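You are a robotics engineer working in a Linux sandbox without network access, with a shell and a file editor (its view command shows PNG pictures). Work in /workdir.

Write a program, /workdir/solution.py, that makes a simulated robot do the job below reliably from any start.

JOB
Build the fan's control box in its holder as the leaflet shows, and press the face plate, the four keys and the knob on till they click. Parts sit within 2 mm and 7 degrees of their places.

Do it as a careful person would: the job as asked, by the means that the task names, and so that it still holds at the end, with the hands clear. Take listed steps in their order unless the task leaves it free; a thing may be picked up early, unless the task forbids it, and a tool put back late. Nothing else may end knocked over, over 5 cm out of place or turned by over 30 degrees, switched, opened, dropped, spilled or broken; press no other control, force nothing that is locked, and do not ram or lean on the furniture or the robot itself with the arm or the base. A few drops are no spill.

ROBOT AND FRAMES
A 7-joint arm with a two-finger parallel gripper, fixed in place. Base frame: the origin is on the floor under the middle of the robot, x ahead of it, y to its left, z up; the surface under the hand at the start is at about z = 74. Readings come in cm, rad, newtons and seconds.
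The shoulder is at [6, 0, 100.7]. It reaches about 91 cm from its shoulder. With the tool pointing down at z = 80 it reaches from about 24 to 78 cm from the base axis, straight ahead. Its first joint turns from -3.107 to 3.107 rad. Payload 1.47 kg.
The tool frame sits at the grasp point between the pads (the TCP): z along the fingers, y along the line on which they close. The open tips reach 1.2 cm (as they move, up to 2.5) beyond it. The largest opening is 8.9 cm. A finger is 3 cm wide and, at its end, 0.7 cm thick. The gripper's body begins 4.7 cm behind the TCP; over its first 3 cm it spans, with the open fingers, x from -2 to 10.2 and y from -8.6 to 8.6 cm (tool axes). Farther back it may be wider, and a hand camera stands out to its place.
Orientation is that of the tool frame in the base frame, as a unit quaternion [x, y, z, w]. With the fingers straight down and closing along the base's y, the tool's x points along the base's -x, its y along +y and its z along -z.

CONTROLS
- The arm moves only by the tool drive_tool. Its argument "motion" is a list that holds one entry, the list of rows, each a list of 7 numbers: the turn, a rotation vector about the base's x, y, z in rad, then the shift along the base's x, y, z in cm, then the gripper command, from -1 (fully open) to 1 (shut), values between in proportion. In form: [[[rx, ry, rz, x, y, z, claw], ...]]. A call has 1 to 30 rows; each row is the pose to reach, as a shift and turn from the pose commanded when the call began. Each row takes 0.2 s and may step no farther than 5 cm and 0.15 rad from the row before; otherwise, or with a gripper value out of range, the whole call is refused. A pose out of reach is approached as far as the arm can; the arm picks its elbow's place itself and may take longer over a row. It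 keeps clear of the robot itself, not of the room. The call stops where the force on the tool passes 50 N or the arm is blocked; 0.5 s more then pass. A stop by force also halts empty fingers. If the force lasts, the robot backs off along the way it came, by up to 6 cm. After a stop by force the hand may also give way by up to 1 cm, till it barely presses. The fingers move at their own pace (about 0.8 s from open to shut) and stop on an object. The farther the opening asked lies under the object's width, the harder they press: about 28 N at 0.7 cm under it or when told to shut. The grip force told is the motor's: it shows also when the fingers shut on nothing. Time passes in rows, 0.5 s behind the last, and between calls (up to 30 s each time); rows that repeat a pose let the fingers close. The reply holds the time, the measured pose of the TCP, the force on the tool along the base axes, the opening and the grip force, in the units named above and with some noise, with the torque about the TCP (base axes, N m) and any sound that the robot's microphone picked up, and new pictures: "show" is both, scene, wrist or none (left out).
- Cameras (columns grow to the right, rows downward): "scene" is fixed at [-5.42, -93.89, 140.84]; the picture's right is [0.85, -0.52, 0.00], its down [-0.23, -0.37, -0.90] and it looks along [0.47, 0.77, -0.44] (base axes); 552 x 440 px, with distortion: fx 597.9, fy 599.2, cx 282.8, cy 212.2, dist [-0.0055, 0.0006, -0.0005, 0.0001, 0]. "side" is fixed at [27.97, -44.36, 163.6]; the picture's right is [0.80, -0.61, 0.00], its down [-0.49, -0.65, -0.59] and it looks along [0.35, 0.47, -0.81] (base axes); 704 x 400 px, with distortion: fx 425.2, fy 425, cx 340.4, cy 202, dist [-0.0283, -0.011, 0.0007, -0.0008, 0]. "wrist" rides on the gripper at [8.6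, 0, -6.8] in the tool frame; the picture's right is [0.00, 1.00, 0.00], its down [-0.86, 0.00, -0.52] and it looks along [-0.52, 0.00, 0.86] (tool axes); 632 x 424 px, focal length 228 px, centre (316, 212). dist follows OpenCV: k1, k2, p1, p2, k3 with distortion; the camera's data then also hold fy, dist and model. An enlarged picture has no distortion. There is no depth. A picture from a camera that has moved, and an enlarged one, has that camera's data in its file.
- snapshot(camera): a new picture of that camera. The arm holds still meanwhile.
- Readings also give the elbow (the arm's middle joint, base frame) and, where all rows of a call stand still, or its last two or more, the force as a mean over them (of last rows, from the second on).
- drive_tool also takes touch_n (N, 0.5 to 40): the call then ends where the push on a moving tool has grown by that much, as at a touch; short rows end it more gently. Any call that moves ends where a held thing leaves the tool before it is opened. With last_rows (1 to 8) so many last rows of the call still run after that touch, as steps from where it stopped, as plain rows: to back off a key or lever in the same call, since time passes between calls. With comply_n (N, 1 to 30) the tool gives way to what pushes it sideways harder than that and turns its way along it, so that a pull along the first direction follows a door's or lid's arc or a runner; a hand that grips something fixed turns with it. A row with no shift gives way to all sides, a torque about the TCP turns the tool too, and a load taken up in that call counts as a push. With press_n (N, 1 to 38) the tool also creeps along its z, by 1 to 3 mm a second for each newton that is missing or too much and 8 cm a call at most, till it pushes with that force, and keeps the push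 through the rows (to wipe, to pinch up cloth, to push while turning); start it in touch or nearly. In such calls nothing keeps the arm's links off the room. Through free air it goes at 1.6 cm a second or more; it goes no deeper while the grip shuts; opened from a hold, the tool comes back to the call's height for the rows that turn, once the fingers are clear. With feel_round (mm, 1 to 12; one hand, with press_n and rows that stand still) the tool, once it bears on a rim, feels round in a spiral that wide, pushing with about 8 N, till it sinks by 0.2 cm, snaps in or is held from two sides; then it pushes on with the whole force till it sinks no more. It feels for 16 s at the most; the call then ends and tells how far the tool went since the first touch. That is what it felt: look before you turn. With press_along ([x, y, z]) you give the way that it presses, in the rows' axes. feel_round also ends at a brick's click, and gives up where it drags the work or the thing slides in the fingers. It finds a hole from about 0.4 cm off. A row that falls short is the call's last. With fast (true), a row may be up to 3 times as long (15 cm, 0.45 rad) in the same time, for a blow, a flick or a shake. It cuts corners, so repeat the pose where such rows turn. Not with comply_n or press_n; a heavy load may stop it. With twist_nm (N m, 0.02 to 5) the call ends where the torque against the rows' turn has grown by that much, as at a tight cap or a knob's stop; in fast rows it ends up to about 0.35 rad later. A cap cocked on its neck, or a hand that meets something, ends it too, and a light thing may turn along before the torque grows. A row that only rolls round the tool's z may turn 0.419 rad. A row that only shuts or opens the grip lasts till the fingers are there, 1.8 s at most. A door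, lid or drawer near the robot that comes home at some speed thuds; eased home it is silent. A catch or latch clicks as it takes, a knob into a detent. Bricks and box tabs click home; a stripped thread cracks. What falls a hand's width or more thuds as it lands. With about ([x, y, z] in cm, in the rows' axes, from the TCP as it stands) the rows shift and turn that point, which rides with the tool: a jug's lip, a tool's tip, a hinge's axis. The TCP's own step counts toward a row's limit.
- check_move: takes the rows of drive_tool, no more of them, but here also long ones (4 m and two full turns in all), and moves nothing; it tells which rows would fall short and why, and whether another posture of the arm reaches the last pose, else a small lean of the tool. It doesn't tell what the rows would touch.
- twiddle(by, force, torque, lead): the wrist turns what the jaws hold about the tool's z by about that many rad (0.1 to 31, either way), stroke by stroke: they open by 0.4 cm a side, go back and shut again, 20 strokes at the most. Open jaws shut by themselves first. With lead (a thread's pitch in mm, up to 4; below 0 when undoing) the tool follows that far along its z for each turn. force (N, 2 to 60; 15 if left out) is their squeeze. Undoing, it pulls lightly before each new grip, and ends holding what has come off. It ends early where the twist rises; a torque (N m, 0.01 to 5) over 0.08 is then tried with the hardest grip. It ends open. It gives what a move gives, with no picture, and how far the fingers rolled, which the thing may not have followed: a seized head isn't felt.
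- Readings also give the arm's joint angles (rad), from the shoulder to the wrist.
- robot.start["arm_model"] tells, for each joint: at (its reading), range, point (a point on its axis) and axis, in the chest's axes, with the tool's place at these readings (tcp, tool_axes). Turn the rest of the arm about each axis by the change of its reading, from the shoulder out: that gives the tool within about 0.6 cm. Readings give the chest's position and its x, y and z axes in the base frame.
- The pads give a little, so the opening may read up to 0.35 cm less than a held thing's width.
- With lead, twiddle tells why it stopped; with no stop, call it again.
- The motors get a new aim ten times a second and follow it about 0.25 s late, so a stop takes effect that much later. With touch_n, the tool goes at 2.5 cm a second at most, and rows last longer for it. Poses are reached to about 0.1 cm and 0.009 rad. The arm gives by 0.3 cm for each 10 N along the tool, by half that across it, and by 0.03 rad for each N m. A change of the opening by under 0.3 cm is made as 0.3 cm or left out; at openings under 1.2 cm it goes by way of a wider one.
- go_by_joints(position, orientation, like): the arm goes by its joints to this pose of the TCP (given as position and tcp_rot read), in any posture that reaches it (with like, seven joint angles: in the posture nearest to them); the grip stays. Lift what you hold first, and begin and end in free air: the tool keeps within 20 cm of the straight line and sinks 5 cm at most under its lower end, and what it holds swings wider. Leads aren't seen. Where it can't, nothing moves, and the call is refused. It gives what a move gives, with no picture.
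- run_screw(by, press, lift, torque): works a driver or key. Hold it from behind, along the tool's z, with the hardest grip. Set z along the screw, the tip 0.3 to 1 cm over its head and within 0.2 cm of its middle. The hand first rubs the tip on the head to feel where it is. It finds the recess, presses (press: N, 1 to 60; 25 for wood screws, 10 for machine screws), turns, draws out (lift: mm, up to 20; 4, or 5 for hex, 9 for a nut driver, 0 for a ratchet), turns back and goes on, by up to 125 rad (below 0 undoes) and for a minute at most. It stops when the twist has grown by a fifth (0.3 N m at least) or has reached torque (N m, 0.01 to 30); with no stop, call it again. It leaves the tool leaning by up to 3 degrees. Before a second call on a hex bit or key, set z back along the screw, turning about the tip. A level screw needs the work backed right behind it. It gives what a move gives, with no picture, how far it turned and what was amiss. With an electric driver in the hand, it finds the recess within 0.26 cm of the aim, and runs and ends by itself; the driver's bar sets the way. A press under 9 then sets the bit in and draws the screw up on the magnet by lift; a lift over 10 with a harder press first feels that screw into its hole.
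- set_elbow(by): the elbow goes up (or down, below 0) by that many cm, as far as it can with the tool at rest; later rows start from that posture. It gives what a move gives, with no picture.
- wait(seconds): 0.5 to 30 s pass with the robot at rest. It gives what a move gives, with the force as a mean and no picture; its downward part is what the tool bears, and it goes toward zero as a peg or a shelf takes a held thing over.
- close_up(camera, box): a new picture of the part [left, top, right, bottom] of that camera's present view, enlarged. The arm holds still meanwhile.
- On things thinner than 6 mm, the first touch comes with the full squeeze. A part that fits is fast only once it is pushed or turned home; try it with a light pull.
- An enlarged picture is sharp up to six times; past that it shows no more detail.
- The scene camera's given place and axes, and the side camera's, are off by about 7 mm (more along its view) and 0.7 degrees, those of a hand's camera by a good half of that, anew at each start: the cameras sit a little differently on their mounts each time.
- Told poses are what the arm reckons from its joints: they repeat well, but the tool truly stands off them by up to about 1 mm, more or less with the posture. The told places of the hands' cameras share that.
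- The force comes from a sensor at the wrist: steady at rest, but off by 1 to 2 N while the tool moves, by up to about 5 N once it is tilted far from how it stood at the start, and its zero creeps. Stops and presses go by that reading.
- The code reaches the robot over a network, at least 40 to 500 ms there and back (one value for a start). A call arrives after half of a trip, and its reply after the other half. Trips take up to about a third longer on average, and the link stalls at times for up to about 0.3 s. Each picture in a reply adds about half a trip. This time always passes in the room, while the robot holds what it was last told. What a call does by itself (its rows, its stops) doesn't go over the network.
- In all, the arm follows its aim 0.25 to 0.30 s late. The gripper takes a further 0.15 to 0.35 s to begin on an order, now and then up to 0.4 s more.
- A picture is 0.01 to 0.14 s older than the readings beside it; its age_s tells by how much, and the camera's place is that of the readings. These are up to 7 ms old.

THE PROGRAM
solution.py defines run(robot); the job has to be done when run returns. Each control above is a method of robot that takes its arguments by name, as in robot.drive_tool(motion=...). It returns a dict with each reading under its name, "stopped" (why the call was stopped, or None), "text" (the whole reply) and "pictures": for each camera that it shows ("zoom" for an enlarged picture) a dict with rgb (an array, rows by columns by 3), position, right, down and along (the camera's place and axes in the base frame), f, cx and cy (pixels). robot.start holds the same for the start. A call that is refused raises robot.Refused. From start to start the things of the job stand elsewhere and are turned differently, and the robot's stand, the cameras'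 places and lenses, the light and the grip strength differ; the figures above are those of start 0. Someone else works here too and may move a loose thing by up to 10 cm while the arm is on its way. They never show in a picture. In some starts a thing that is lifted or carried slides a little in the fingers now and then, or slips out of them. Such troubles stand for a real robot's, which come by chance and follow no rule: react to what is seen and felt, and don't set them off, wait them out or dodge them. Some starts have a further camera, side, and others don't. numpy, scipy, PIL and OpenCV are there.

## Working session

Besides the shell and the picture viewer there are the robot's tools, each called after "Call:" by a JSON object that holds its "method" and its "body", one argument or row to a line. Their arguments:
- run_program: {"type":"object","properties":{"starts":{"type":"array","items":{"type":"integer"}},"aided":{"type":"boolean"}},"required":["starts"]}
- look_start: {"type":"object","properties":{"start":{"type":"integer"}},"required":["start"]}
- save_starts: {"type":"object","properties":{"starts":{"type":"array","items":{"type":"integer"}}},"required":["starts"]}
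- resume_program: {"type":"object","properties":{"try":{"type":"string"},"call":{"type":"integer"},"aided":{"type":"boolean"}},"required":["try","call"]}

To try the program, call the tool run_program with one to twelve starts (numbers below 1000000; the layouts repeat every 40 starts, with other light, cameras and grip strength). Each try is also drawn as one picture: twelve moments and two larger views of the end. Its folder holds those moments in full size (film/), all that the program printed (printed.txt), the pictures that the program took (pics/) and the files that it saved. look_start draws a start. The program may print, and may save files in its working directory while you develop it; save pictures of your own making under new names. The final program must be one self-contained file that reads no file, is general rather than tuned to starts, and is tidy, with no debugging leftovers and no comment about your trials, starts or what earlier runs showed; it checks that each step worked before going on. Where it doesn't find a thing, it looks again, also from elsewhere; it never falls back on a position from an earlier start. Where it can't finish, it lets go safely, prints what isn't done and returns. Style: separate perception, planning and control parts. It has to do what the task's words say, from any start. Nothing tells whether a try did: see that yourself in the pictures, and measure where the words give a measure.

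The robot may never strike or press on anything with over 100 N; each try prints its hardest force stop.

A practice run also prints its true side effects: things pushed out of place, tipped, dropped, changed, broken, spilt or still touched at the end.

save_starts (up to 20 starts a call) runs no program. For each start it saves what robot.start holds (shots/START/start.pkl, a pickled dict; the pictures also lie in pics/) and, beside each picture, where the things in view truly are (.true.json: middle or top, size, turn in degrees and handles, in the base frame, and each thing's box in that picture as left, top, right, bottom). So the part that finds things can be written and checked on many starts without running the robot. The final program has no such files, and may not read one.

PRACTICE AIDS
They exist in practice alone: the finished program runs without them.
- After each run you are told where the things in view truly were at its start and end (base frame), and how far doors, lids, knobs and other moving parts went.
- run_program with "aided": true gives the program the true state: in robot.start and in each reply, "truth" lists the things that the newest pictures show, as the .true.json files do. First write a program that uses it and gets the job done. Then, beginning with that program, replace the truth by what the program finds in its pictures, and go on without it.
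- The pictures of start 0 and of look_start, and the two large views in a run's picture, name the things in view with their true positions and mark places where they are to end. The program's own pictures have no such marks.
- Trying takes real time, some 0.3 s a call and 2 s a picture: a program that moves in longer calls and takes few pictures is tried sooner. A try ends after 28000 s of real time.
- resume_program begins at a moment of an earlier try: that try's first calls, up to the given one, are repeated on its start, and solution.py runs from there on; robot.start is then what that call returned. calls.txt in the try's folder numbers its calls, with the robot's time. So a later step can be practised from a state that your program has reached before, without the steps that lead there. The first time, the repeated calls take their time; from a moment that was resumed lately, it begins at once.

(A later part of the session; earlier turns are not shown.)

```bash
cd /workdir; cat src/35_recognising.py; cat src/50_control.py
```

```text
# ======================================================================================
# Perception: close looks
# ======================================================================================

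def colour_fits(thing, pose, view, maps):
    """Whether the picture, by its maps of tints, shows the thing's colour where the pose puts it."""
    outside = np.ones(view.rgb.shape[:2], np.float32)
    for low, high in thing.shape.bounds:
        low = low + 2.1 * UP * (thing.kind == 'lamp' and low[2] == 0)     # only its upper end is orange
        cover(outside, view, apply(pose, corners(low + 0.05, high - 0.05)))
    inside = (outside == 0) & (Survey.open_part(view, None) > 0)
    if not inside.any():
        return False
    if thing.kind == 'key':
        # Glare washes out a key's top, but its rim keeps the colour.
        shares = {tint: maps[tint][inside].mean() for tint in ('red', 'yellow', 'blue')}
        shares['white'] = min(0.08, 0.5 * maps['white'][inside].mean())
        return max(shares, key=shares.get) == thing.tint and shares[thing.tint] > 0.05
    if thing.kind == 'lamp':
        return maps['orange'][inside].mean() > 0.1
    if thing.kind in RACKED and maps[thing.tint][inside].mean() < 0.03:     # an empty slot has the same outline
        return False
    return maps['bare'][inside].mean() < 0.45


def turned_guesses(thing, guess):
    """The poses to try for a thing that the survey has placed roughly."""
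    period = thing.symmetry
    if period == 0:
        yaws = [0.0]
    elif thing.shape.size[0] < 5:
        yaws = np.arange(0, period, 7.5 * DEG)
    else:
        yaws = np.add.outer(np.arange(0, period - 0.1, np.pi), np.arange(-4, 5) * 1.5 * DEG).ravel()
    return [spun(guess, yaw, thing.shape.middle) for yaw in yaws]


def recognise(thing, guesses, view, others, span, maps):
    """The best level fit of the thing to one picture, from guesses that are good to within span, or None."""
    poses = scan(thing.shape, guesses, [view], span, others)[:4]
    if thing.symmetry > np.pi:
        poses += [spun(pose, np.pi, thing.shape.middle) for pose in poses[:2]]
    fits = [refine(thing.shape, pose, [view], FLAT, others, 0.2) for pose in poses]
    fits.sort(key=lambda fit: -fit.strength)
    return next((fit for fit in fits if fit.strength > 0.25 and colour_fits(thing, fit.pose, view, maps)), None)


def reconcile(shape, pose, first, second, others):
    """Carries a fit to a first picture over to a second, and takes out the arm's own error between the two."""
    ray = apply(pose, shape.middle) - first.camera[:3, 3]
    aside = unit(np.cross(ray, (second.camera - first.camera)[:3, 3]))
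    steps = lattice(np.arange(-5, 6) * 0.04, np.arange(-5, 6) * 0.03, [0.0])
    moves = steps @ np.array([ray / ray[2], aside, UP])
    best = (rate(shape, pose, moves, [second], others, 0.03) - 0.3 * np.abs(steps[:, 1])).argmax()
    first.told = shift(*(steps[best, 1] * aside)) @ first.told
    return shift(*moves[best]) @ pose


def evidence(view, thing, known, table):
    """Per pixel, from 1 to -1: whether it shows the thing, or else the table or one of the known things."""
    maps = tints(view, table)

    def looks_like(what):
        return np.max([maps[tint] for tint in (what.tint, *SHEENS.get(what.kind, ()))], 0)

    tinted, glare = looks_like(thing), maps['glare'] * (1 - maps[thing.tint])
    own = np.maximum(maps['any'] * (0.7 - 0.6 * maps['black']), tinted)     # what is black may be its shadow
    backdrop, leaflet = maps['bare'], None
    lid = next((other.corners[:, 2].max() for other in known if other.kind == 'plate' and other.built_in), 0)
    for other in known:
        if other.kind == 'leaflet':
            leaflet = other.pose
            continue
        clear = np.ones(own.shape, np.float32)
        floor = lid if other.built_in and other.kind != 'plate' else 0
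        for low, high in other.shape.bounds:
            box = apply(other.pose, corners(low - 0.15, high + 0.15))
            if box[:, 2].max() > floor:
                cover(clear, view, np.maximum(box, (-np.inf, -np.inf, floor)))
        if not clear.all():
            own = np.where(clear, own, tinted)
            backdrop = np.maximum(backdrop, (1 - clear) * np.maximum(looks_like(other), glare))
    return ((own - backdrop) * Survey.open_part(view, leaflet)).astype(np.float32)


class Outlines:
    """Finds a part in any pose by laying its outline on maps of evidence from several sides."""

    def __init__(self, shape, views, maps, spot, span, floor):
        self.shape, self.views, self.floor = shape, views, floor
        self.grain = max(0.08, np.linalg.norm(shape.size) / 70)
        self.scales = [self.grain / view.pixel_size(spot) for view in views]
        self.maps = [cv2.resize(picture, None, fx=1 / scale, fy=1 / scale, interpolation=cv2.INTER_AREA)
                     for picture, scale in zip(maps, self.scales)]
        line = np.arange(-span, span, 1.2 * self.grain)
        self.centres = lattice(spot[0] + line, spot[1] + line, floor + np.arange(0.15, 6.5, 1.2 * self.grain))
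        blurred = [cv2.GaussianBlur(picture, (0, 0), 0.2 * shape.size.min() / self.grain + 1) for picture in self.maps]
        seen = np.mean([picture[cells] for picture, cells in zip(blurred, self.locate())], 0)
        self.centres = self.centres[seen > 0.1]
        self.cells = self.locate()

    def locate(self):
        """Where the centres show in each map."""
        return [tuple(np.clip((view.project(self.centres) + 0.5) / scale, 0, np.array(picture.shape[::-1]) - 1)
                      .astype(int).T[::-1]) for view, scale, picture in zip(self.views, self.scales, self.maps)]

    def best_place(self, rotation, near):
        """For the part so turned: the most evidence that it covers (in square cm), the turn, and the centre for it."""
        offsets = rotation.apply((self.shape.corners - self.shape.middle) * (1 - 0.8 * self.grain / self.shape.size))
        covered = np.where(self.centres[:, 2] + offsets[:, 2].min() < self.floor - 0.1, -np.inf, 0)
        for view, scale, picture, cells in zip(self.views, self.scales, self.maps, self.cells):
            outline = (view.project(near + offsets) - view.project(near)) / scale
            half = np.abs(outline).max(0).astype(int) + 5
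            kernel = np.zeros(2 * half[::-1] + 1, np.float32)
            cv2.fillConvexPoly(kernel, cv2.convexHull(((outline + half) * 16).astype(np.int32)), 1, shift=4)
            # Anything but bare table in a band round the outline speaks against it.
            band, doubt = cv2.dilate(kernel, np.ones((9, 9))) - cv2.dilate(kernel, np.ones((3, 3))), 0.3 * kernel.sum()
            kernel -= doubt * band / band.sum()
            covered += cv2.filter2D(picture, -1, kernel, borderType=cv2.BORDER_CONSTANT)[cells] - doubt
        return covered.max() * self.grain ** 2 / len(self.views), rotation, self.centres[covered.argmax()]

    def distinct(self, tries, count):
        """The best tries whose boxes differ."""
        box, kept = corners(-self.shape.size / 2, self.shape.size / 2), []
        for entry in sorted(tries, key=lambda entry: -entry[0]):
            points = entry[1].apply(box) + entry[2]
            if all(np.linalg.norm(points[:, None] - other, axis=2).min(1).max() > 4 * self.grain for _, other in kept):
                kept.append((entry, points))
                if len(kept) == count:
                    break
        return [entry for entry, _ in kept]

    def poses(self):
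        """The likeliest poses, each with the evidence that it covers."""
        if not len(self.centres):
            return []
        dice = np.random.default_rng(0)
        level = [(turn(z=yaw) @ aligning(face, UP))[:3, :3] for face in np.eye(3) for yaw in np.arange(30) * 6 * DEG]
        turns = [*Rotation.from_matrix(level), *Rotation.from_quat(dice.normal(size=(900, 4)))]
        near = np.median(self.centres, 0)
        tries = [self.best_place(rotation, near) for rotation in turns]
        for count, spread in ((36, 9 * DEG), (20, 5 * DEG), (12, 2.5 * DEG)):
            tries = [max((self.best_place(Rotation.from_rotvec(step) * rotation, centre)
                          for step in [np.zeros(3), *dice.normal(0, spread, (14, 3))]), key=lambda entry: entry[0])
                     for _, rotation, centre in self.distinct(tries, count)]
        return [(covered, shift(*centre) @ turn(*rotation.as_rotvec()) @ shift(*-self.shape.middle))
                for covered, rotation, centre in self.distinct(tries, 6) if covered > 0]


def recognise_fallen(thing, outlines, scene):
    """The best fit of the thing in any pose to the views of the outlines, or None."""
    shape, views, rated = thing.shape, outlines.views, []
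    tries = outlines.poses()
    for (covered, rough), flip in product(tries, FLIPS.get(thing.kind, (0 * UP, X))):
        moved = replace(thing, pose=shape.flipped(rough, flip))
        others = scene.hiding(moved, thing)
        for reach in (3 * outlines.grain, 0.12):
            moved.pose = thing.right_way_up(refine(shape, moved.pose, views, FREE, others, reach).pose)
        may_lean = thing.kind == 'key' or scene.touching(moved, thing)
        options = [(-0.06 if may_lean else -0.3, moved.pose)]
        rest = resting(moved.pose, shape, scene.ledges(moved, thing))
        if slant_of(moved.pose) < 20 * DEG and abs(shape.bottom(rest) - shape.bottom(shape.levelled(moved.pose))) < 0.4:
            options.append((0.0, refine(shape, rest, views, LEVEL, others).pose))
        for bonus, pose in options:
            if scene.possible(thing, pose):
                fits = [refine(shape, pose, [view], ARM_ERROR, others, 0.08) for view in views]
                fit = Fit(pose, *np.mean([(fit.support, fit.strength, fit.detail) for fit in fits], 0))
                rated.append((fit.merit + bonus + covered / tries[0][0], fit))
    return max(rated, key=lambda entry: entry[0], default=(0, None))[1]


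def rivet_evidence(thing, view, others):
    """How much more silvery a picture is where the pose puts the rivets than where they would be the other way up."""
    pose, eye = refine(thing.shape, thing.pose, [view], ARM_ERROR, others, 0.1).pose, view.camera[:3, 3]
    red, blue, _ = chroma(view.rgb)
    face, around = np.sign(apply(inv(pose), eye)[1]) * thing.shape.high[1], np.array([-0.08, 0, 0.08])
    silver = []
    for height in (RIVET_Z, thing.shape.middle[2], thing.shape.size[2] - RIVET_Z):
        points = apply(pose, lattice(np.add.outer(RIVETS[thing.kind], around).ravel(), [face], height + around))
        for other, where in [(view.hand, view.tool), *others]:
            points = points[~other.hides(apply(inv(where), eye), apply(inv(where), points))]
        columns, rows = np.clip(view.project(points), 0, view.size - 1).astype(int).T
        silver.append((blue - red)[rows, columns].mean() if len(points) else np.nan)
    here, there = np.nan_to_num(np.array(silver[::2]) - silver[1], nan=0.2)     # a hidden place may have them
    return here - there


def sight_holder(view, guess):
    """The holder's pose in a picture whose camera may be off its told place by a centimetre or so."""
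    holder = SHAPES['holder']
    ray = guess[:3, 3] - view.camera[:3, 3]

    def guesses(pose, depths, yaws):
        return [shift(*(ray / ray[2] * depth)) @ pose @ turn(z=yaw * DEG) for depth, yaw in product(depths, yaws)]

    rough = scan(holder, guesses(guess, np.arange(-2, 2.1, 0.5), np.arange(-4, 4.1, 2)), [view], 2.6, step=0.2)[0]
    fits = []
    for pose in scan(holder, guesses(rough, np.arange(-1.5, 1.6, 0.25), (-1, 0, 1)), [view], 0.9, step=0.09)[:6]:
        for reach in (0.3, 0.15):
            fit = refine(holder, pose, [view], UNCALIBRATED, reach=reach)
            pose = fit.pose
        fits.append(fit)
    return max(fits, key=lambda fit: fit.strength)


def resting(pose, shape, heights):
    """The pose without its slant, on the nearest of the heights."""
    level = shape.levelled(pose)
    return shape.on(level, min(heights, key=lambda height: abs(height - shape.bottom(level))))


def pinpoint(thing, views, others, heights):
    """The exact pose from views that differ by a shift of the hand: at rest on one of the heights, or leaning."""
    shape = thing.visible
    loose = refine(shape, reconcile(shape, thing.pose, *views, others), views, FREE, others, 0.15)
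    if (sunk := min(heights) - thing.shape.bottom(loose.pose)) > 0.15:
        ray = apply(loose.pose, shape.middle) - views[-1].camera[:3, 3]
        loose = refine(shape, shift(*(sunk * ray / ray[2])) @ loose.pose, views, LEVEL, others, 0.1)
    level, rest = shape.levelled(loose.pose), resting(loose.pose, thing.shape, heights)
    flat = refine(shape, level, views, LEVEL, others, 0.1, rest)
    leaning = slant_of(loose.pose) > 1.5 * DEG or abs(level[2, 3] - rest[2, 3]) > 0.25
    margin = 0.05 if slant_of(thing.pose) < 3 * DEG else -0.03     # in favour of what was seen before
    return loose if leaning and loose.strength > flat.strength + margin else flat


def squared_up(thing, found, planned):
    """A grasped thing's pose in the tool frame, given that the fingers centre it and turn it flush."""
    middle = thing.shape.middle
    x, _, z = apply(found, middle) - apply(planned, middle)
    return nudged(planned, np.array([x, 0, z, 0, rotation_of(found @ inv(planned))[1], 0]), middle)


def follow_slide(shape, hold, view, others, widely):
    """A held thing's pose in the tool frame: it may have sunk between the pads and turned about them."""
    others = [(other, inv(view.tool) @ pose) for other, pose in others]
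    view = view.in_hand()
    pinch = np.clip(apply(inv(hold), (0, 0, tip_reach(view.gap) - 0.6)), shape.low, shape.high)
    rough = hold
    if widely:
        bite = np.clip(tip_reach(view.gap) - apply(hold, shape.corners)[:, 2].min(), 0.9, 1.8)
        moves = lattice(np.arange(-8, 9) * 0.05, [0.0], np.arange(-7, 7) * 0.05)
        step = min(2 * DEG, 0.08 / np.linalg.norm(shape.corners - pinch, axis=1).max())
        pitches, rated = np.arange(-round(14 * DEG / step), round(14 * DEG / step) + 1) * step, []
        for sunk, pitch in product(np.arange(0, bite, 0.7), pitches):
            pose = nudged(hold, np.array([0, 0, sunk, 0, pitch, 0]), pinch)
            scores = rate(shape.creased(), pose, moves, [view], others, 0.05)
            scores -= np.minimum(np.abs(moves + sunk * UP), 0.6) @ (0.25, 0, 0.1)
            rated.append((scores.max() - 0.3 * abs(pitch), shift(*moves[scores.argmax()]) @ pose))
        rough = max(rated, key=lambda entry: entry[0])[1]
    sunk = apply(rough, pinch)[2] - apply(hold, pinch)[2]
    slid = refine(shape, rough, [view], SLID, others, 0.1, shift(z=sunk) @ hold if sunk > 0.45 else hold, pinch).pose
    # One camera hardly sees a move along its line of sight, so only a move across it counts as a slide.
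    before, after = (view.project(apply(pose, shape.corners)) for pose in (hold, slid))
    return slid if np.abs(after - before).max() * view.pixel_size(apply(hold, pinch)) > 0.12 else hold


def offset_seen(thing, view, others, slack):
    """How far to the side of its pose the picture shows the thing, which may be up to slack higher; or None."""
    line = np.arange(-17, 18) * 0.04
    moves = lattice(line, line, np.arange(0, slack + 0.05, 0.1))
    scores = rate(thing.shape.creased(), thing.pose, moves, [view], others, 0.04)
    best = moves[(scores - 0.15 * np.linalg.norm(moves[:, :2], axis=1)).argmax()]
    fit = refine(thing.shape, shift(*best) @ thing.pose, [view], LEVEL, others, 0.1)
    return best[:2] if fit.support > 0.4 else None


class Eyes:
    """Takes the wrist camera's pictures."""

    def __init__(self, robot, arm):
        self.robot, self.arm = robot, arm
        self.mount = np.eye(4)
        self.frame = self.view(robot.start, 'wrist').in_hand()

    def view(self, reply, name):
        self.arm.listen(reply)
        return View(reply['pictures'][name], self.arm.pose, self.arm.gap, self.mount)

    def wide(self):
        return self.view(self.robot.snapshot(camera='wrist'), 'wrist')

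    def zoom(self, points, margin=0.5):
        """An enlarged picture that holds the points and margin (cm) round them."""
        local = apply(inv(self.arm.pose @ self.frame.told @ self.mount), points)
        spots, size = self.frame.pixels(local), self.frame.size
        border = margin * self.frame.f / max(local[:, 2].min(), 5)
        low, high = np.clip(spots.min(0) - border, 0, size), np.clip(spots.max(0) + border, 0, size)
        half = size / 2 * np.clip(((high - low) / size).max(), 1 / 6, 0.9)
        middle = np.clip((low + high) / 2, half, size - half)
        box = [int(round(value)) for value in (*(middle - half), *(middle + half))]
        return self.view(self.robot.close_up(camera='wrist', box=box), 'zoom')


# ======================================================================================
# Control
# ======================================================================================

class Slipped(Setback):
    """What was held has left the fingers."""


class FellShort(Setback):
    """The arm's posture didn't let it reach a pose."""


class Arm:
    """Drives the tool and keeps its latest readings."""

    def __init__(self, robot):
        self.robot = robot
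        self.reply = robot.start
        self.aim = self.pose    # the commanded pose, from which rows count
        self.claw = self.claw_for(self.gap)
        self.held = None        # the opening on what is held
        self.snaps = 0          # how many have been heard

    @staticmethod
    def claw_for(gap):
        return float(np.clip(1 - 2 * gap / WIDEST, -1, 1))

    @property
    def pose(self):
        pose = shift(*self.reply['position'])
        pose[:3, :3] = Rotation.from_quat(self.reply['tcp_rot']).as_matrix()
        return pose

    @property
    def gap(self):
        return max(self.reply['finger_gap'], 0.0)

    @property
    def wound(self):
        """Whether the upper arm or the forearm has rolled far round."""
        joints = self.reply['joint angles']
        return abs(joints[2]) > 1.0 or abs(joints[4]) > 1.7

    def listen(self, reply):
        self.snaps += any(line.startswith('heard') and 'snap' in line for line in reply['text'].splitlines())

    def take(self, reply):
        self.reply = reply
        self.aim = self.pose
        self.listen(reply)
        if self.held and (self.gap < 0.5 * self.held or 'left the tool' in (reply['stopped'] or '')):
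            self.held = None
            raise Slipped('it slipped out of the fingers')

    def drive(self, poses, **options):
        """One call through the poses.  Tells whether it ran to its end."""
        rows = [[*rotation_of(pose @ inv(self.aim)), *(pose[:3, 3] - self.aim[:3, 3]), self.claw] for pose in poses]
        self.take(self.robot.drive_tool(motion=[np.array(rows).tolist()], **options))
        if self.reply['stopped']:
            return False
        miss = inv(self.pose) @ poses[-1]
        if 'out of reach' in self.reply['text'] and np.linalg.norm([*miss[:3, 3], *10 * rotation_of(miss)]) > 0.2:
            raise FellShort('the arm could not reach')
        if np.linalg.norm(self.reply['force']) > 4 and np.linalg.norm(miss[:3, 3]) > 0.1:
            self.aim = poses[-1]     # the arm is bent by a push
        return True

    def move(self, *goals, step=3.8, **options):
        """Goes through the goals in straight lines.  Tells whether nothing stopped it."""
        poses = [pose for start, goal in zip((self.aim, *goals), goals) for pose in between(start, goal, step)]
        poses += [goals[-1]] * 2     # the arm settles meanwhile
        return all(self.drive(poses[first:first + 28], **options) for first in range(0, len(poses), 28))

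    def unwind(self, pose):
        """Goes by the joints to a pose in free air, with the elbow up and the wrist straight."""
        self.take(self.robot.go_by_joints(position=pose[:3, 3].tolist(),
                                          orientation=Rotation.from_matrix(pose[:3, :3]).as_quat().tolist(),
                                          like=[float(bearing(pose[:3, 3])), -0.2, 0.0, 2.1, 0.0, 1.2, 0.0]))

    def rise(self, height, step=1.5):
        return self.move(shift(z=height) @ self.pose, step=step)

    def feel_to(self, goal, force, step=0.3):
        """Goes towards the goal till it touches something.  Tells whether it did."""
        return not self.move(goal, step=step, touch_n=force)

    def open_to(self, gap):
        self.claw, self.held = self.claw_for(gap), None
        self.drive([self.aim])

    def shut(self):
        self.open_to(0.0)
```

```bash
cd /workdir; cat src/20_fitting.py; cat dev/debug.py; cat dev/t28c.py; cat dev/f.sh dev/ev2.sh
```

```text
# ======================================================================================
# Perception: pictures, and fitting the models to their edges
# ======================================================================================

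EDGE_SPACING = 5.0      # pixels between the points at which an edge is looked for


class View:
    """A picture of the wrist camera.  mount is how the camera sits off its told place."""

    def __init__(self, picture, tool, gap, mount):
        self.rgb = np.asarray(picture['rgb'])
        self.f = picture['f']
        self.centre = np.array([picture['cx'], picture['cy']])
        self.size = np.array(self.rgb.shape[1::-1])
        self.told = shift(*picture['position'])
        axes = np.column_stack([picture['right'], picture['down'], picture['along']])
        self.told[:3, :3] = Rotation.from_matrix(axes).as_matrix()
        self.tool, self.gap = tool, gap
        self.hand = hand_shape(round(gap, 1))
        self.mount = mount
        self.cache = {}

    @property
    def camera(self):
        return self.told @ self.mount

    def in_hand(self):
        """The same picture, with the tool frame as its world."""
        view = copy.copy(self)
        view.told, view.tool = inv(self.tool) @ self.told, np.eye(4)
        return view

    def pixels(self, points):
        """Where points given in the camera's frame show."""
        return self.centre + self.f * points[..., :2] / np.maximum(points[..., 2:], 0.5)

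    def project(self, points):
        return self.pixels(apply(inv(self.camera), points))

    def pixel_size(self, point):
        return max(apply(inv(self.camera), point)[2], 8.0) / self.f

    def gradients(self, blur):
        if blur not in self.cache:
            tone = cv2.GaussianBlur(np.sqrt(self.rgb.astype(np.float32) + 4), (0, 0), blur)
            gain = blur / 8
            self.cache[blur] = cv2.Sobel(tone, -1, 1, 0, scale=gain), cv2.Sobel(tone, -1, 0, 1, scale=gain)
        return self.cache[blur]

    def edge_maps(self, scale):
        """For eight directions, how clearly each pixel of the shrunk picture lies on such an edge."""
        if ('maps', scale) not in self.cache:
            small = cv2.resize(np.sqrt(self.rgb.astype(np.float32) + 4), None, fx=1 / scale, fy=1 / scale,
                               interpolation=cv2.INTER_AREA)
            small = cv2.GaussianBlur(small, (0, 0), 0.8)
            gx, gy = cv2.Sobel(small, -1, 1, 0, scale=1 / 8), cv2.Sobel(small, -1, 0, 1, scale=1 / 8)
            across = [np.linalg.norm(gx * np.float32(np.cos(a)) + gy * np.float32(np.sin(a)), axis=2)
                      for a in np.arange(8) * np.pi / 8]
            maps = [np.maximum(across[k] - across[(k + 4) % 8], 0) for k in range(8)]
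            self.cache['maps', scale] = np.array([m / (m + 0.25) for m in maps])
        return self.cache['maps', scale]


def visible_edges(view, shape, pose, others=(), spacing=EDGE_SPACING):
    """Points along the shape's visible edges: in its frame, in the picture, their edges' normals and numbers."""
    to_camera = inv(view.camera) @ pose
    eye = inv(to_camera)[:3, 3]
    edges = shape.edges(eye)
    ends = view.pixels(apply(to_camera, edges))
    run = ends[:, 1] - ends[:, 0]
    length = np.linalg.norm(run, axis=1) + 1e-9
    total = np.cumsum(np.minimum(length, 1500))
    marks = np.arange(spacing / 2, total[-1], spacing)
    which = np.searchsorted(total, marks)
    part = ((total[which] - marks) / np.minimum(length, 1500)[which])[:, None]
    points = edges[which, 0] * part + edges[which, 1] * (1 - part)
    normals = run[which][:, ::-1] * (-1, 1) / length[which, None]
    spots = view.pixels(apply(to_camera, points))
    keep = np.flatnonzero(((spots > 4) & (spots < view.size - 5)).all(1))
    keep = keep[~shape.hides(eye, points[keep])]
    if shape is not view.hand:
        others = [(view.hand, view.tool), *others]
    for other, where in others:
        to_other = inv(where) @ pose
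        keep = keep[~other.hides(apply(to_other, eye), apply(to_other, points[keep]))]
    return points[keep], spots[keep], normals[keep], which[keep]


def balanced(normals):
    """Shares for edge points that give the few across a long thing a say against the many along it."""
    bins = np.round(np.arctan2(normals[:, 1], normals[:, 0]) / (np.pi / 8)).astype(int) % 8
    counts = np.bincount(bins, minlength=8)
    shares = (counts + (np.roll(counts, 1) + np.roll(counts, -1)) / 2 + 3)[bins] ** -0.6
    return bins, shares / shares.sum()


@dataclass
class Matches:
    """Model points of one view, with the picture's edges found next to them."""
    view: View
    points: np.ndarray
    spots: np.ndarray
    normals: np.ndarray
    weights: np.ndarray
    shares: np.ndarray      # of all model points, found or not
    clarity: np.ndarray
    tried: int

    def misses(self, to_camera):
        return ((self.view.pixels(apply(to_camera, self.points)) - self.spots) * self.normals).sum(1)


def match_edges(view, shape, pose, others, radius):
    """Looks across each visible model edge, radius pixels either way, for the picture's edge."""
    points, spots, normals, edges = visible_edges(view, shape, pose, others)
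    if len(points) == 0:
        return Matches(view, points, spots, normals, *np.zeros((3, 0)), 0)
    steps = np.arange(-radius - 1, radius + 2)
    grid = (spots[:, None] + steps[:, None] * normals[:, None]).astype(np.float32)
    gx, gy = (cv2.remap(g, grid, None, cv2.INTER_LINEAR) for g in view.gradients(1.1))
    nx, ny = normals[:, 0, None, None], normals[:, 1, None, None]
    across = np.linalg.norm(gx * nx + gy * ny, axis=2)
    along = np.linalg.norm(gx * ny - gy * nx, axis=2)[:, 1:-1]
    here = across[:, 1:-1]
    peaks = (here >= across[:, :-2]) & (here > across[:, 2:]) & (here > 0.07) & (here > 1.5 * along)
    merit = peaks * np.sqrt(here) * np.exp(-2 * (steps[1:-1] / (radius + 1)) ** 2)
    rows, best = np.arange(len(points)), merit.argmax(1)
    left, top, right = (across[rows, best + k] for k in range(3))
    offset = steps[best + 1] + 0.5 * (left - right) / np.minimum(left - 2 * top + right, -1e-9)
    found = merit[rows, best] > 0
    # The points of an edge share their errors, so each edge counts as about one measurement.
    noise = 0.4 + 0.012 / view.pixel_size(apply(pose, shape.middle))
    clarity = np.minimum(top / 0.3, 1)
    weights = clarity * min(1.5 * len(set(edges)), 30) / len(points) / noise ** 2
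    return Matches(view, points[found], (spots + offset[:, None] * normals)[found], normals[found],
                   weights[found], balanced(normals)[1][found], clarity[found], len(points))


def solve(misses, weights, start, sigma, tolerance):
    """Robust least squares for misses(x), with x expected within sigma of zero."""
    base = misses(start)
    slopes = np.column_stack([(misses(start + 1e-5 * axis) - base) / 1e-5 for axis in np.eye(len(start))])
    prior = 1 / np.square(sigma)
    step = np.zeros(len(start))
    for round_ in range(7):
        width = tolerance * (2 if round_ < 2 else 1)
        trust = weights / (1 + ((base + slopes @ step) / width) ** 2) ** 2
        step = -np.linalg.solve(slopes.T @ (slopes * trust[:, None]) + np.diag(prior),
                                slopes.T @ (trust * base) + prior * start)
    return start + step


@dataclass
class Fit:
    pose: np.ndarray
    support: float      # the share of the model's edges that the pictures confirm, in the worst view
    strength: float     # the same over all views, with faint edges counting less
    detail: float       # the length of the edges that there are to see

    @property
    def merit(self):
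        """For choosing between poses: one that shows fewer edges fits more easily."""
        return self.strength + 0.15 * np.log(self.detail)


def assess(shape, pose, views, others=()):
    shares, strengths, detail = [], [], 1.0
    for view in views:
        pixel = view.pixel_size(apply(pose, shape.middle))
        allowed = 1.0 + 0.02 / pixel
        found = match_edges(view, shape, pose, others, int(allowed) + 2)
        detail += found.tried * EDGE_SPACING * pixel / len(views)
        if found.tried >= 12:
            close = np.abs(found.misses(inv(view.camera) @ pose)) < allowed
            shares.append(found.shares[close].sum())
            strengths.append((found.shares * found.clarity)[close].sum())
    return Fit(pose, min(shares, default=0.0), np.mean(strengths or [0.0]), detail)


def refine(shape, pose, views, sigma, others=(), reach=0.15, expected=None, pivot=None):
    """Fits the pose to the edges within reach (cm) of it; sigma is its spread about the expected pose."""
    expected = pose if expected is None else expected
    pivot = shape.middle if pivot is None else pivot
    state = np.r_[apply(pose, pivot) - apply(expected, pivot), rotation_of(pose @ inv(expected))]
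    for share in (1, 0.7, 0.5, 0.3, 0.2, 0.15):
        radii = [int(np.clip(share * reach / view.pixel_size(apply(pose, shape.middle)), 3, 30)) for view in views]
        found = [match_edges(view, shape, pose, others, radius) for view, radius in zip(views, radii)]
        if sum(len(m.points) for m in found) < 8:
            break
        to_cameras = [inv(view.camera) for view in views]

        def misses(x):
            moved = nudged(expected, x, pivot)
            return np.concatenate([m.misses(to_camera @ moved) for m, to_camera in zip(found, to_cameras)])

        tolerance = np.concatenate([np.full(len(m.points), 0.4 * radius) for m, radius in zip(found, radii)])
        state = solve(misses, np.concatenate([m.weights for m in found]), state, sigma, tolerance)
        pose = nudged(expected, state, pivot)
    return assess(shape, pose, views, others)


def rate(shape, pose, moves, views, others, grain):
    """For each small shift of the pose, how well the shape's edges lie on the pictures', to about grain (cm)."""
    scores = []
    for view in views:
        scale = max(1, int(round(grain / view.pixel_size(apply(pose, shape.middle)))))
        points, spots, normals, _ = visible_edges(view, shape, pose, others, 3.0 * scale)
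        if len(points) < 8:
            continue
        thin = slice(None, None, max(1, len(points) // 120))
        world, spots, normals = apply(pose, points[thin]), spots[thin], normals[thin]
        slopes = np.stack([(view.project(world + 0.1 * axis) - spots) / 0.1 for axis in np.eye(3)], 1)
        maps = view.edge_maps(scale)
        at = ((spots[:, None] + 0.5 + moves @ slopes) / scale).astype(np.int32)
        bins, shares = balanced(normals)
        scores.append(shares @ maps[bins[:, None], np.clip(at[..., 1], 0, maps.shape[1] - 1),
                                    np.clip(at[..., 0], 0, maps.shape[2] - 1)])
    return np.mean(scores, 0) if scores else np.zeros(len(moves))


def scan(shape, poses, views, span, others=(), step=0.07):
    """Slides each pose over a level square of +-span; gives the best of each, best first."""
    line = np.arange(-round(span / step), round(span / step) + 1) * step
    moves = lattice(line, line, [0.0])
    ranked = []
    for pose in poses:
        scores = rate(shape, pose, moves, views, others, step)
        ranked.append((scores.max(), shift(*moves[scores.argmax()]) @ pose))
    return [pose for _, pose in sorted(ranked, key=lambda entry: -entry[0])]


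# How far a pose may be off what is expected: shifts along x, y, z, then turns about them.
FLAT = np.array([1, 1, 0.003, 0.0005, 0.0005, 0.3])         # it rests squarely at a known height
LEVEL = np.array([1, 1, 0.04, 0.001, 0.001, 0.3])           # the same, allowing for the arm's own error
FREE = np.array([1, 1, 0.3, 0.1, 0.1, 0.3])                 # it may lean on something
ARM_ERROR = np.array([0.05, 0.05, 0.05, 0.002, 0.002, 0.002])   # only the arm's own error
UNCALIBRATED = np.array([1, 1, 1, 0.015, 0.015, 0.3])       # the camera's own place is still unknown
GRIPPED = np.array([0.08, 0.04, 0.003, 0.002, 0.002, 0.005])  # in the tool frame: just grasped
SLID = np.array([0.15, 0.03, 0.15, 0.003, 0.04, 0.005])      # in the tool frame: it may have slid


def calibrate(holder_views, holder_poses, hand_views):
    """The camera's mount and the holder's fit that agree best with all views of holder and fingers."""
    holder = SHAPES['holder']
    start = place(*holder_poses[0][:3, 3], yaw_of(holder_poses[0]))
    # The unknowns: the mount, the holder's pose, and the arm's own small error in each view of the holder.
    sigma = np.array([0.4, 0.4, 1.0, 0.008, 0.008, 0.008, 2, 2, 2, 0.001, 0.001, 0.1]
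                     + [0.02, 0.02, 0.015, 0.0005, 0.0005, 0.0005] * len(holder_views))

    def unpack(x):
        pose = nudged(start, x[6:12], holder.middle)
        seen = [nudged(pose, error, holder.middle) for error in x[12:].reshape(-1, 6)]
        return shift(*x[:3]) @ turn(*x[3:6]), pose, seen

    def adjust(state, poses, on_hand, tolerances):
        on_holder = [match_edges(view, holder, pose, (), 3) for view, pose in zip(holder_views, poses)]

        def misses(x):
            mount, _, seen = unpack(x)
            return np.concatenate([m.misses(inv(m.view.told @ mount) @ pose) for m, pose in zip(on_holder, seen)]
                                  + [m.misses(inv(m.view.told @ mount)) for m in on_hand])

        for tolerance in tolerances:
            state = solve(misses, np.concatenate([m.weights for m in on_holder + on_hand]), state, sigma, tolerance)
        for view in holder_views + hand_views:
            view.mount = unpack(state)[0]
        return state

    def fingers(view):
        view = view.in_hand()
        view.hand = finger_edges(view.gap)
        rough = scan(view.hand, [shift(z=z) for z in np.arange(-3, 4) * 0.1], [view], 0.5, step=0.04)[0]
        options = []
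        for gap in view.gap + np.arange(-4, 5) * 0.04:
            view.hand = finger_edges(gap)
            options.append((refine(view.hand, rough, [view], UNCALIBRATED, reach=0.08), view.hand))
        fit, view.hand = max(options, key=lambda option: option[0].strength)
        return match_edges(view, view.hand, fit.pose, (), 2)

    state = adjust(np.zeros(len(sigma)), holder_poses, [], (60, 20, 6, 2))
    on_hand = [fingers(view) for view in hand_views]
    for tolerances in ((20, 6, 2), (1.5,), (1.5,)):
        state = adjust(state, unpack(state)[2], on_hand, tolerances)
    mount, pose, _ = unpack(state)
    return mount, assess(holder, pose, holder_views)




# ---------------------------------------------------------------- development hooks
import os, sys, time, traceback, pickle, base64, zlib
_LOG = open('log.txt', 'w')
_N = dict(call=0, pic=0)
def L(*a):
    print(f'[{_N["call"]}]', *a, file=_LOG); _LOG.flush()
def P(p):
    if abs(p[2, 2]) < 0.75 or p[2, 2] < 0: return f'({p[0,3]:.2f},{p[1,3]:.2f},{p[2,3]:.2f}| up{np.round(p[2,:3], 2)} z{np.round(p[:3,2], 2)})'
    r = rotation_of(p @ turn(z=-yaw_of(p))) / DEG
    return f'({p[0,3]:.3f},{p[1,3]:.3f},{p[2,3]:.3f}|{yaw_of(p)/DEG:.2f}' + (f' t{r[0]:.1f},{r[1]:.1f})' if np.abs(r).max() > .05 else ')')
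def PH(p):
    return P(TOOL_DOWN @ p)
def _kind(shape):
    return next((k for k, s in [*SHAPES.items(), *RACKED.items()] if s is shape), 'hand')
class _Proxy:
    def __init__(s, r): s._r = r; s.start = r.start; s.Refused = r.Refused
    def __getattr__(s, n):
        f = getattr(s._r, n)
        def g(**k):
            _N['call'] += 1
            if _N['call'] > globals().get('CAP', 9999): raise KeyboardInterrupt
            r = f(**k)
            _N['truth'] = r.get('truth') or _N.get('truth')
            if n in ('close_up', 'snapshot') and r.get('truth') and _N.get('job') and _N['job'].load:
                j = _N['job']; T = r['truth']; T = T['things'] if isinstance(T, dict) else T
                want = apply(j.arm.pose @ j.hold, j.load.shape.middle)
                t = min(T, key=lambda t: np.linalg.norm(np.array(t['centre']) - want), default=None)
                if t and np.linalg.norm(np.array(t['centre']) - want) < 2 and j.load.kind in t['name']:
                    L('   TRUTH', t['name'], 'off(tool)', np.round(j.arm.pose[:3, :3].T @ (np.array(t['centre']) - want), 2), 'yaw', t['yaw'], 'tilt', t['tilt'])
            if n == 'go_by_joints': L('   UNWOUND', r['joint angles'])
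            if n == 'drive_tool':
                if 'out of reach' in r['text']: L('   SHORT', r['joint angles'], [l for l in r['text'].splitlines() if 'out of reach' in l][0][:200])
                if r['stopped'] and 'touch' not in r['stopped'] and 'as much' not in r['stopped']: L('   STOP', r['text'][:900].replace('\n', ' | '))
                o = {a: b for a, b in k.items() if a != 'motion'}
                t = r['text']
                snd = [l for l in t.split('\n') if any(w in l.lower() for w in ('sound', 'click', 'thud', 'heard', 'micro'))]
                if o or r['stopped'] or snd or len(k['motion'][0]) <= 3:
                    L('   drive', len(k['motion'][0]), o or '', r['position'], r['tcp_rot'] if len(k['motion'][0]) == 3 else '', 'F', r['force'], 'gap', r['finger_gap'], (r['stopped'] or '')[:200], *snd)
            return r
        return g
_vi = View.__init__
def _vinit(s, picture, tool, gap, mount):
    _vi(s, picture, tool, gap, mount); s.id = _N['call']; s.gap = gap; s.tool0 = tool
View.__init__ = _vinit
_FITS = []
_refine = refine
def refine(shape, pose, views, sigma, others=(), reach=0.15, expected=None, pivot=None):
    fit = _refine(shape, pose, views, sigma, others, reach, expected, pivot)
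    hand = views[0].tool is not views[0].tool0
    _FITS.append(dict(n=len(_FITS), kind=_kind(shape), start=pose, pose=fit.pose, views=[(v.id, v.tool0, v.gap, v.mount) for v in views], hand=hand,
                      sigma=sigma, others=[(_kind(a), b) for a, b in others], reach=reach, expected=expected, support=fit.support, strength=fit.strength,
                      caller=sys._getframe(1).f_code.co_name))
    if _FITS[-1]['caller'] not in ('recognise', 'recognise_fallen', '<genexpr>', '<listcomp>', 'sight_holder', 'fingers'):
        L(f'  fit#{len(_FITS)-1} {_FITS[-1]["caller"]} {_kind(shape)} v{[v.id for v in views]}', (PH if hand else P)(fit.pose), f's{fit.support:.2f}/{fit.strength:.2f}')
    return fit
_recognise = recognise
def recognise(thing, *a, **k):
    fit = _recognise(thing, *a, **k)
    if fit is None: L('  recognise None', f'last #{len(_FITS)-1}'); return
    n = next(f['n'] for f in _FITS[::-1] if f['pose'] is fit.pose)
    L(f'  fit#{n} recognise {thing.name}', P(fit.pose), f's{fit.support:.2f}/{fit.strength:.2f}')
    return fit
_fallen = recognise_fallen
def recognise_fallen(thing, outlines, scene):
    fit = _fallen(thing, outlines, scene)
    if fit is None: L('  fallen None', [v.id for v in outlines.views]); return
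    _FITS.append(dict(_FITS[-1], n=len(_FITS), pose=fit.pose, views=[(v.id, v.tool0, v.gap, v.mount) for v in outlines.views], others=[(_kind(a), b) for a, b in scene.hiding(replace(thing, pose=fit.pose), thing)]))
    c = apply(fit.pose, thing.shape.middle); T = _N.get('truth') or []; T = T['things'] if isinstance(T, dict) else T
    t = min((t for t in T if thing.kind in t['name']), key=lambda t: np.linalg.norm(np.array(t['centre']) - c), default=None)
    L(f'  fit#{len(_FITS)-1} fallen {thing.name} c{np.round(c, 1)} up{np.round(fit.pose[2, :3], 2)} s{fit.strength:.2f}', t and f"true{np.round(np.array(t['centre']) - c, 1)} tilt {t['tilt']}")
    return fit
import random
_drive = Arm.drive
def _dropping(arm, poses, **options):
    if not arm.held or _N.get('drop') is None or options: return _drive(arm, poses, **options)
    if _N['drop'] >= len(poses) - 1:
        _N['drop'] -= len(poses); return _drive(arm, poses, **options)
    k, _N['drop'] = max(_N['drop'], 0), None
    rows = [[*rotation_of(p @ inv(arm.aim)), *(p[:3, 3] - arm.aim[:3, 3]), arm.claw if i < k else arm.claw_for(arm.held + 0.9)] for i, p in enumerate(poses[:k + 4])]
    arm.held = None; arm.take(arm.robot.drive_tool(motion=[np.array(rows).tolist()])); L('   DROPPED', k, arm.reply['position'])
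    raise Slipped('dropped on purpose')
Arm.drive = _dropping
_insert = Builder.insert
def insert(job, step):
    _N['drop'] = None
    if random.random() < globals().get('DROPS', {}).get(step.kind, 0) and _key(step) not in _N.setdefault('dropped', []):
        _N['drop'] = random.choice([0, 1, 2, 3, 4, 5, 6, 8, 10, 13, 16]); _N['dropped'].append(_key(step))
    return _insert(job, step)
Builder.insert = insert
_follow = follow_slide
def follow_slide(shape, hold, *a):
    r = _follow(shape, hold, *a)
    if r is not hold: L('   SLIDE', _kind(shape), np.round(apply(r, shape.middle) - apply(hold, shape.middle), 2), np.round(rotation_of(r @ inv(hold))[1] / DEG, 1))
    return r
_riv = rivet_evidence
def rivet_evidence(thing, view, others):
    r = _riv(thing, view, others); L('   RIVETS', thing.kind, view.id, np.round(thing.pose[2, :3], 1), round(r, 2)); return r
_sits = offset_seen
def offset_seen(thing, *a):
    r = _sits(thing, *a); L('   SEAT', thing.kind, r is not None and np.linalg.norm(r) < .21, np.round((_FITS[-1]['start'] - thing.pose)[:3, 3], 2), round(_FITS[-1]['support'], 2)); return r
def _show(a):
    if isinstance(a, (Thing,)): return a.name
    if isinstance(a, Step): return f'{a.tint} {a.kind} x{a.seat[0,3]}'
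    if isinstance(a, Fit): return f'fit#{next(f["n"] for f in _FITS[::-1] if f["pose"] is a.pose)} {P(a.pose)} s{a.support:.2f}/{a.strength:.2f}'
    if isinstance(a, Grasp): return f'grasp{P(a.tool @ inv(TOOL_DOWN))} w{a.width:.1f} o{a.opening:.1f}' + ('' if isinstance(a.up, tuple) else f' up{np.round(a.up, 1)}')
    if isinstance(a, np.ndarray) and a.shape == (4, 4): return P(a if a[2, 2] > 0 else a @ inv(TOOL_DOWN))
    if isinstance(a, (int, float, str, bool, np.bool_, type(None))): return str(a)
    return ''
def _wrap(cls, name):
    f = getattr(cls, name)
    def g(s, *a, **k):
        L(name, *map(_show, a)); _N['job'] = s
        try:
            r = f(s, *a, **k)
        except Exception as e:
            L(' !', name, type(e).__name__, e)
            if name == 'build_in' and isinstance(e, Stuck) and a[0].kind not in ('case', 'plate'):
                print('SKIP', a[0].kind, e)
                if s.load: s.set_down(s.arm.pose[:3, 3])
                _save(s, _STEPS.index(_key(a[0])) + 1)
                return
            raise
        if r is not None: L(' =', name, _show(r))
        if name == 'calibrate': L('mount', np.round(s.eyes.mount[:3, 3], 3), np.round(rotation_of(s.eyes.mount), 4), 'table', s.scene.table_z)
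        if name in ('build_in', 'take_stock'): _save(s, name == 'build_in' and _STEPS.index(_key(a[0])) + 1 or 0)
        return r
    setattr(cls, name, g)
def _key(step): return (step.kind, step.tint, round(step.seat[0, 3], 2))
_STEPS = [_key(s) for s in leaflet_steps()]
def _save(job, k):
    st = dict(k=k, call=_N['call'], mount=job.eyes.mount, table=job.table, z=job.scene.table_z, claw=job.arm.claw, top=job.scene.top.astype(bool),
              things=[dict(t.__dict__) for t in job.scene.things])
    pickle.dump(st, open(f'state{k:02d}.pkl', 'wb')); L('STATE', k, 'call', _N['call'], 'cpu', round(time.process_time()), 't', job.arm.reply['time'], 'MB', __import__('resource').getrusage(0).ru_maxrss // 1024)
    if k == globals().get('STOP_AFTER'): raise KeyboardInterrupt
_QUIET = ('__init__', 'travel', 'follow_route', 'seat', 'sight', 'check_hold', 'locate_base', 'look_at', 'advance', 'release', 'leads', 'views_round')
for _c in (Worker, Finder, Handler, Builder):
    for _n in [n for n, f in vars(_c).items() if callable(f) and n not in _QUIET and not isinstance(f, staticmethod)]: _wrap(_c, _n)
_run = run
def run(robot):
    np.set_printoptions(suppress=True, linewidth=200)
    if globals().get('RESUME'):
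        st = pickle.loads(zlib.decompress(base64.b64decode(RESUME))); _N['call'] = st['call']
        if 'wrist' not in (robot.start.get('pictures') or {}):
            robot.start['pictures'] = robot.snapshot(camera='wrist')['pictures']; _N['call'] += 1
        def take_stock(job, parts):
            job.scene.top = st.get('top', np.ones((len(Survey.XS), len(Survey.YS))))
            job.eyes.mount, job.table, job.scene.table_z, job.arm.claw = st['mount'], st['table'], st['z'], st['claw']
            job.scene.things = [Thing(**t) for t in st['things']]
            if 'EXPERIMENT' in globals(): EXPERIMENT(job); raise KeyboardInterrupt
        Builder.take_stock = take_stock
        bi = Builder.build_in
        Builder.build_in = lambda job, step: bi(job, step) if _STEPS.index(_key(step)) >= st['k'] else None
    try:
        _run(_Proxy(robot))
    except KeyboardInterrupt:
        pass
    except Exception:
        L(traceback.format_exc()); print(traceback.format_exc()[-100:])
    pickle.dump(_FITS, open('fits.pkl', 'wb'))
from tplan import *
import pickle
st=pickle.load(open('../runs/043_start28/state14.pkl','rb'))
sc=Scene(st['z']); sc.top=st['top']; sc.things=[Thing(**t) for t in st['things']]
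key=[t for t in sc.things if t.tint=='blue'][0]; print(key.centre,yaw_of(key.pose)/DEG,sc.the('leaflet').pose[:3,3],yaw_of(sc.the('leaflet').pose)/DEG)
opts=grasp_options(key,0); ok=[g for g in opts if approachable(key.pose@g.tool,64.6)]
r=sorted([(round(widest_opening(sc,key,key.pose@g.tool,g.width)[1],2),round(g.width,1),int(np.linalg.norm(lean_and_roll(key.pose@g.tool)[0])/DEG),int(np.arctan2(*(key.pose@g.tool)[1::-1,2])/DEG)) for g in ok])[::-1]
print(len(ok),r[:20])
f () 
{ 
    awk -v a=$2 -v b=$3 '{n=substr($1,2)+0} n>=a&&n<=b' runs/$1/log.txt | grep -vE "check_hold $" | sed -e 's/ stopped in row.*as much.*got/ TOUCH/' -e "s/{'touch_n': \([0-9.]*\)}/T\1/" -e 's/  */ /g' | cut -c1-${4:-150}
}
#!/bin/bash
# ev2.sh RUN FROM TO : notable events, without the routine ones
awk -v a=${2:-0} -v b=${3:-99999} '{n=substr($1,2)+0} /\] build_in /{step=$4" "$5} n>=a&&n<=b&&/ ! |fallen|DROPPED|\] push|= in_seat False|Traceback|= find False/{print substr($0,1,105)" <"step">"}' /workdir/runs/$1/log.txt | grep -vE "! insert Slipped dropped|! rearrange S[el]" | sed -e 's/  */ /g' -e 's/fit#\([0-9]*\) fallen/#\1/'
```

```bash
cd /workdir; . dev/f.sh; f 046_start55 190 250 | cut -c1-220; echo; f 046_start68 186 222 | cut -c1-220
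```

```text
[190] in_seat black stem x-6.6 stem 0.0
[191] fit#213 locate_base case v[191] (56.052,23.030,75.046|-90.00) s0.78/0.77
[191] fit#214 offset_seen stem v[191] (56.094,29.582,75.446|90.59) s0.94/0.94
[191] SEAT stem True [ 0.08 -0.04 0. ] 0.94
[193] fit#215 locate_base case v[193] (56.020,23.063,75.046|-90.01) s0.94/0.92
[193] fit#216 offset_seen stem v[193] (55.970,29.621,75.454|89.20) s1.00/1.00
[193] SEAT stem True [-0.04 0. 0. ] 1.0
[193] = in_seat True
[193] STATE 5 call 193 cpu 27 t 374.3 MB 369
[193] build_in steel bar x-3.0
[193] pick bar grasp(0.000,0.000,2.540|180.00) w2.0 o3.4
[194] drive 1 [50.01, 25.99, 85.5] F [0.3, -0.6, 0.8] gap 3.39 
[194] look_over bar (66.869,20.554,77.454|-82.75)
[196] fit#217 look_over bar v[196] (66.922,20.624,74.914|96.57) s0.67/0.65
[198] drive 12 T5 [66.87, 20.58, 78.35] F [0.0, -0.7, 0.7] gap 3.39 
[199] fit#218 pinpoint bar v[196, 199] (66.922,20.566,74.793|96.92 t-7.1,-0.6) s0.77/0.77
[199] fit#219 pinpoint bar v[196, 199] (66.910,20.624,74.907|97.26) s0.58/0.58
[199] = look_over True
[199] lower_round bar grasp(0.000,0.000,2.540|180.00) w2.0 o3.4
[201] drive 6 T3 [66.92, 20.86, 77.32] F [0.3, -1.1, 0.5] gap 3.39 
[201] = lower_round True
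[202] drive 1 [66.93, 20.89, 77.41] F [-0.4, -0.7, 3.5] gap 0.0 
[203] drive 1 [66.91, 20.88, 77.29] F [-0.3, -0.9, 0.7] gap 3.39 
[204] ! pick Setback the bar is not where it was
[205] drive 1 [66.96, 20.89, 80.3] F [0.3, -1.2, 0.6] gap 0.59 
[211] recheck 
[211] search 
[211] find bar 
[211] = find False
[211] find bar 
[211] study bar (66.922,20.566,74.793|96.92 t-7.1,-0.6)
[217] fit#274 fallen bar c[66.8 20.6 74.9] up[ 0.13 -0.01 0.99] s0.79 true[ 0. 0. -0.1] tilt 8
[217] = study 0.79318391304679
[217] = find True
[217] pick bar grasp(0.000,0.000,2.540|0.00) w2.0 o3.4
[218] drive 1 [65.08, 14.06, 87.21] F [0.2, -0.6, 1.0] gap 3.39 
[218] look_over bar (66.755,20.874,77.243|-83.62 t-7.5,-0.2)
[220] fit#275 look_over bar v[220] (66.790,20.620,74.725|-83.67 t-7.5,-0.2) s0.82/0.82
[222] drive 11 T5 [66.84, 20.91, 79.01] F [0.5, -0.9, 0.8] gap 3.39 
[223] fit#276 pinpoint bar v[220, 223] (66.784,20.622,74.791|-83.69 t-7.6,0.2) s0.75/0.76
[223] fit#277 pinpoint bar v[220, 223] (66.786,20.644,74.887|-83.48) s0.52/0.58
[223] = look_over True
[223] lower_round bar grasp(0.000,0.000,2.540|0.00) w2.0 o3.4
[224] drive 3 [66.74, 20.96, 79.03] [0.665, 0.744, -0.048, 0.044] F [0.8, -0.9, 0.9] gap 3.39 
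[225] drive 8 T3 [66.83, 20.96, 77.26] F [-0.2, -1.1, 0.6] gap 3.39 
[225] = lower_round True
[226] drive 1 [66.88, 21.0, 77.39] F [0.5, -0.7, 3.6] gap 0.0 
[227] drive 1 [66.79, 20.96, 77.26] F [0.0, -1.1, 1.4] gap 3.39 
[228] ! pick Setback the bar is not where it was
[229] drive 1 [66.85, 20.94, 80.3] F [0.3, -1.0, 0.8] gap 0.59 
[235] recheck 
[235] search 
[235] find bar 
[235] = find False
[235] find bar 
[235] study bar (66.784,20.622,74.791|-83.69 t-7.6,0.2)
[241] fit#308 fallen bar c[68.4 20.7 74.8] up[0. 0.49 0.87] s0.89 true[-0. 0. -0.1] tilt 29
[241] = study 0.8874737121945353
[241] = find True
[241] rearrange bar steel bar x-3.0
[241] push bar 0.0 (65.730,20.036,76.624|103.36) (68.065,20.591,76.624|103.36)
[242] drive 1 [65.03, 14.06, 87.05] F [-0.1, -0.5, 1.2] gap 0.0 
[244] drive 15 T5 [65.76, 20.0, 76.62] F [0.0, -0.6, 1.0] gap 0.0 
[245] drive 8 T8 [68.06, 20.6, 76.82] F [-1.4, -0.5, 4.6] gap 0.0 
[246] drive 3 [67.64, 20.48, 76.81] [0.785, -0.62, -0.001, -0.003] F [0.0, -0.4, 0.8] gap 0.0 
[248] drive 1 [67.7, 20.48, 79.77] F [-0.2, -0.6, 0.5] gap 0.59 
[248] study bar (70.671,21.220,74.796|103.36 t-6.7,28.3)

[187] UNWOUND [0.188, -0.251, 0.003, 2.208, -0.003, 1.185, 0.0]
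[189] fit#207 locate_base case v[189] (56.091,2.980,75.164|-90.10) s0.95/0.94
[189] fit#208 offset_seen stem v[189] (56.154,9.559,75.568|-179.92) s1.00/1.00
[189] SEAT stem True [0.04 0. 0. ] 1.0
[189] = in_seat True
[189] STATE 5 call 189 cpu 26 t 404.8 MB 370
[189] build_in steel bar x-3.0
[189] pick bar grasp(0.000,0.000,2.540|0.00) w2.0 o3.4
[190] drive 1 [49.03, 8.28, 85.56] F [-0.1, 0.5, 0.2] gap 3.41 
[190] look_over bar (67.573,-2.885,77.574|89.55)
[192] fit#209 look_over bar v[192] (67.587,-2.991,75.034|89.60) s0.78/0.78
[194] drive 12 T5 [67.57, -2.85, 78.45] F [-0.1, 0.0, 0.2] gap 3.41 
[195] fit#210 pinpoint bar v[192, 195] (67.599,-2.989,75.112|89.58 t0.2,-1.0) s0.85/0.88
[195] fit#211 pinpoint bar v[192, 195] (67.593,-2.986,75.083|89.58) s0.83/0.85
[195] = look_over True
[195] lower_round bar grasp(0.000,0.000,2.540|0.00) w2.0 o3.4
[196] drive 3 [67.61, -2.99, 78.44] [-0.705, 0.71, -0.001, -0.002] F [-0.2, 0.2, 0.2] gap 3.41 
[197] drive 5 T3 [67.58, -2.99, 77.66] F [0.1, 0.3, 0.2] gap 3.41 
[197] = lower_round True
[198] drive 1 [67.59, -2.99, 77.76] F [0.2, 0.1, 2.1] gap 0.0 
[199] drive 1 [67.58, -2.98, 77.63] F [-0.1, 0.2, 0.0] gap 3.41 
[200] ! pick Setback the bar is not where it was
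[201] drive 1 [67.54, -3.0, 80.6] F [-0.2, 0.1, -0.1] gap 0.6 
[207] recheck 
[207] search 
[207] find bar 
[207] = find False
[207] find bar 
[207] study bar (67.593,-2.986,75.083|89.58)
[213] fit#266 fallen bar c[67.5 -2.9 75.2] up[ 0. -0. 1.] s0.89 true[-0.1 0. -0.1] tilt 0
[213] = study 0.8906522509826812
[213] = find True
[213] pick bar grasp(0.000,0.000,2.540|0.00) w2.0 o3.4
[214] drive 1 [63.53, -8.4, 87.11] F [-0.2, 0.3, 0.1] gap 3.41 
[214] look_over bar (67.489,-2.920,77.586|88.91)
[216] fit#267 look_over bar v[216] (67.487,-2.995,75.046|88.98) s0.79/0.79
[218] drive 12 T5 [67.47, -2.85, 78.5] F [-0.2, 0.2, 0.3] gap 3.41 
[219] fit#268 pinpoint bar v[216, 219] (67.520,-3.030,75.147|88.99 t0.1,-0.5) s0.78/0.84
[219] fit#269 pinpoint bar v[216, 219] (67.518,-3.013,75.093|89.00) s0.81/0.82
[219] = look_over True
[219] lower_round bar grasp(0.000,0.000,2.540|0.00) w2.0 o3.4
[220] drive 3 [67.5, -3.08, 78.52] [-0.7, 0.714, -0.002, 0.003] F [-0.1, 0.5, 0.3] gap 3.41 
[221] drive 5 T3 [67.57, -3.0, 77.57] F [-0.1, 0.3, 0.1] gap 3.41 
[221] = lower_round True
[222] drive 1 [67.57, -3.0, 77.58] F [-0.1, 0.3, 0.2] gap 2.0 
```

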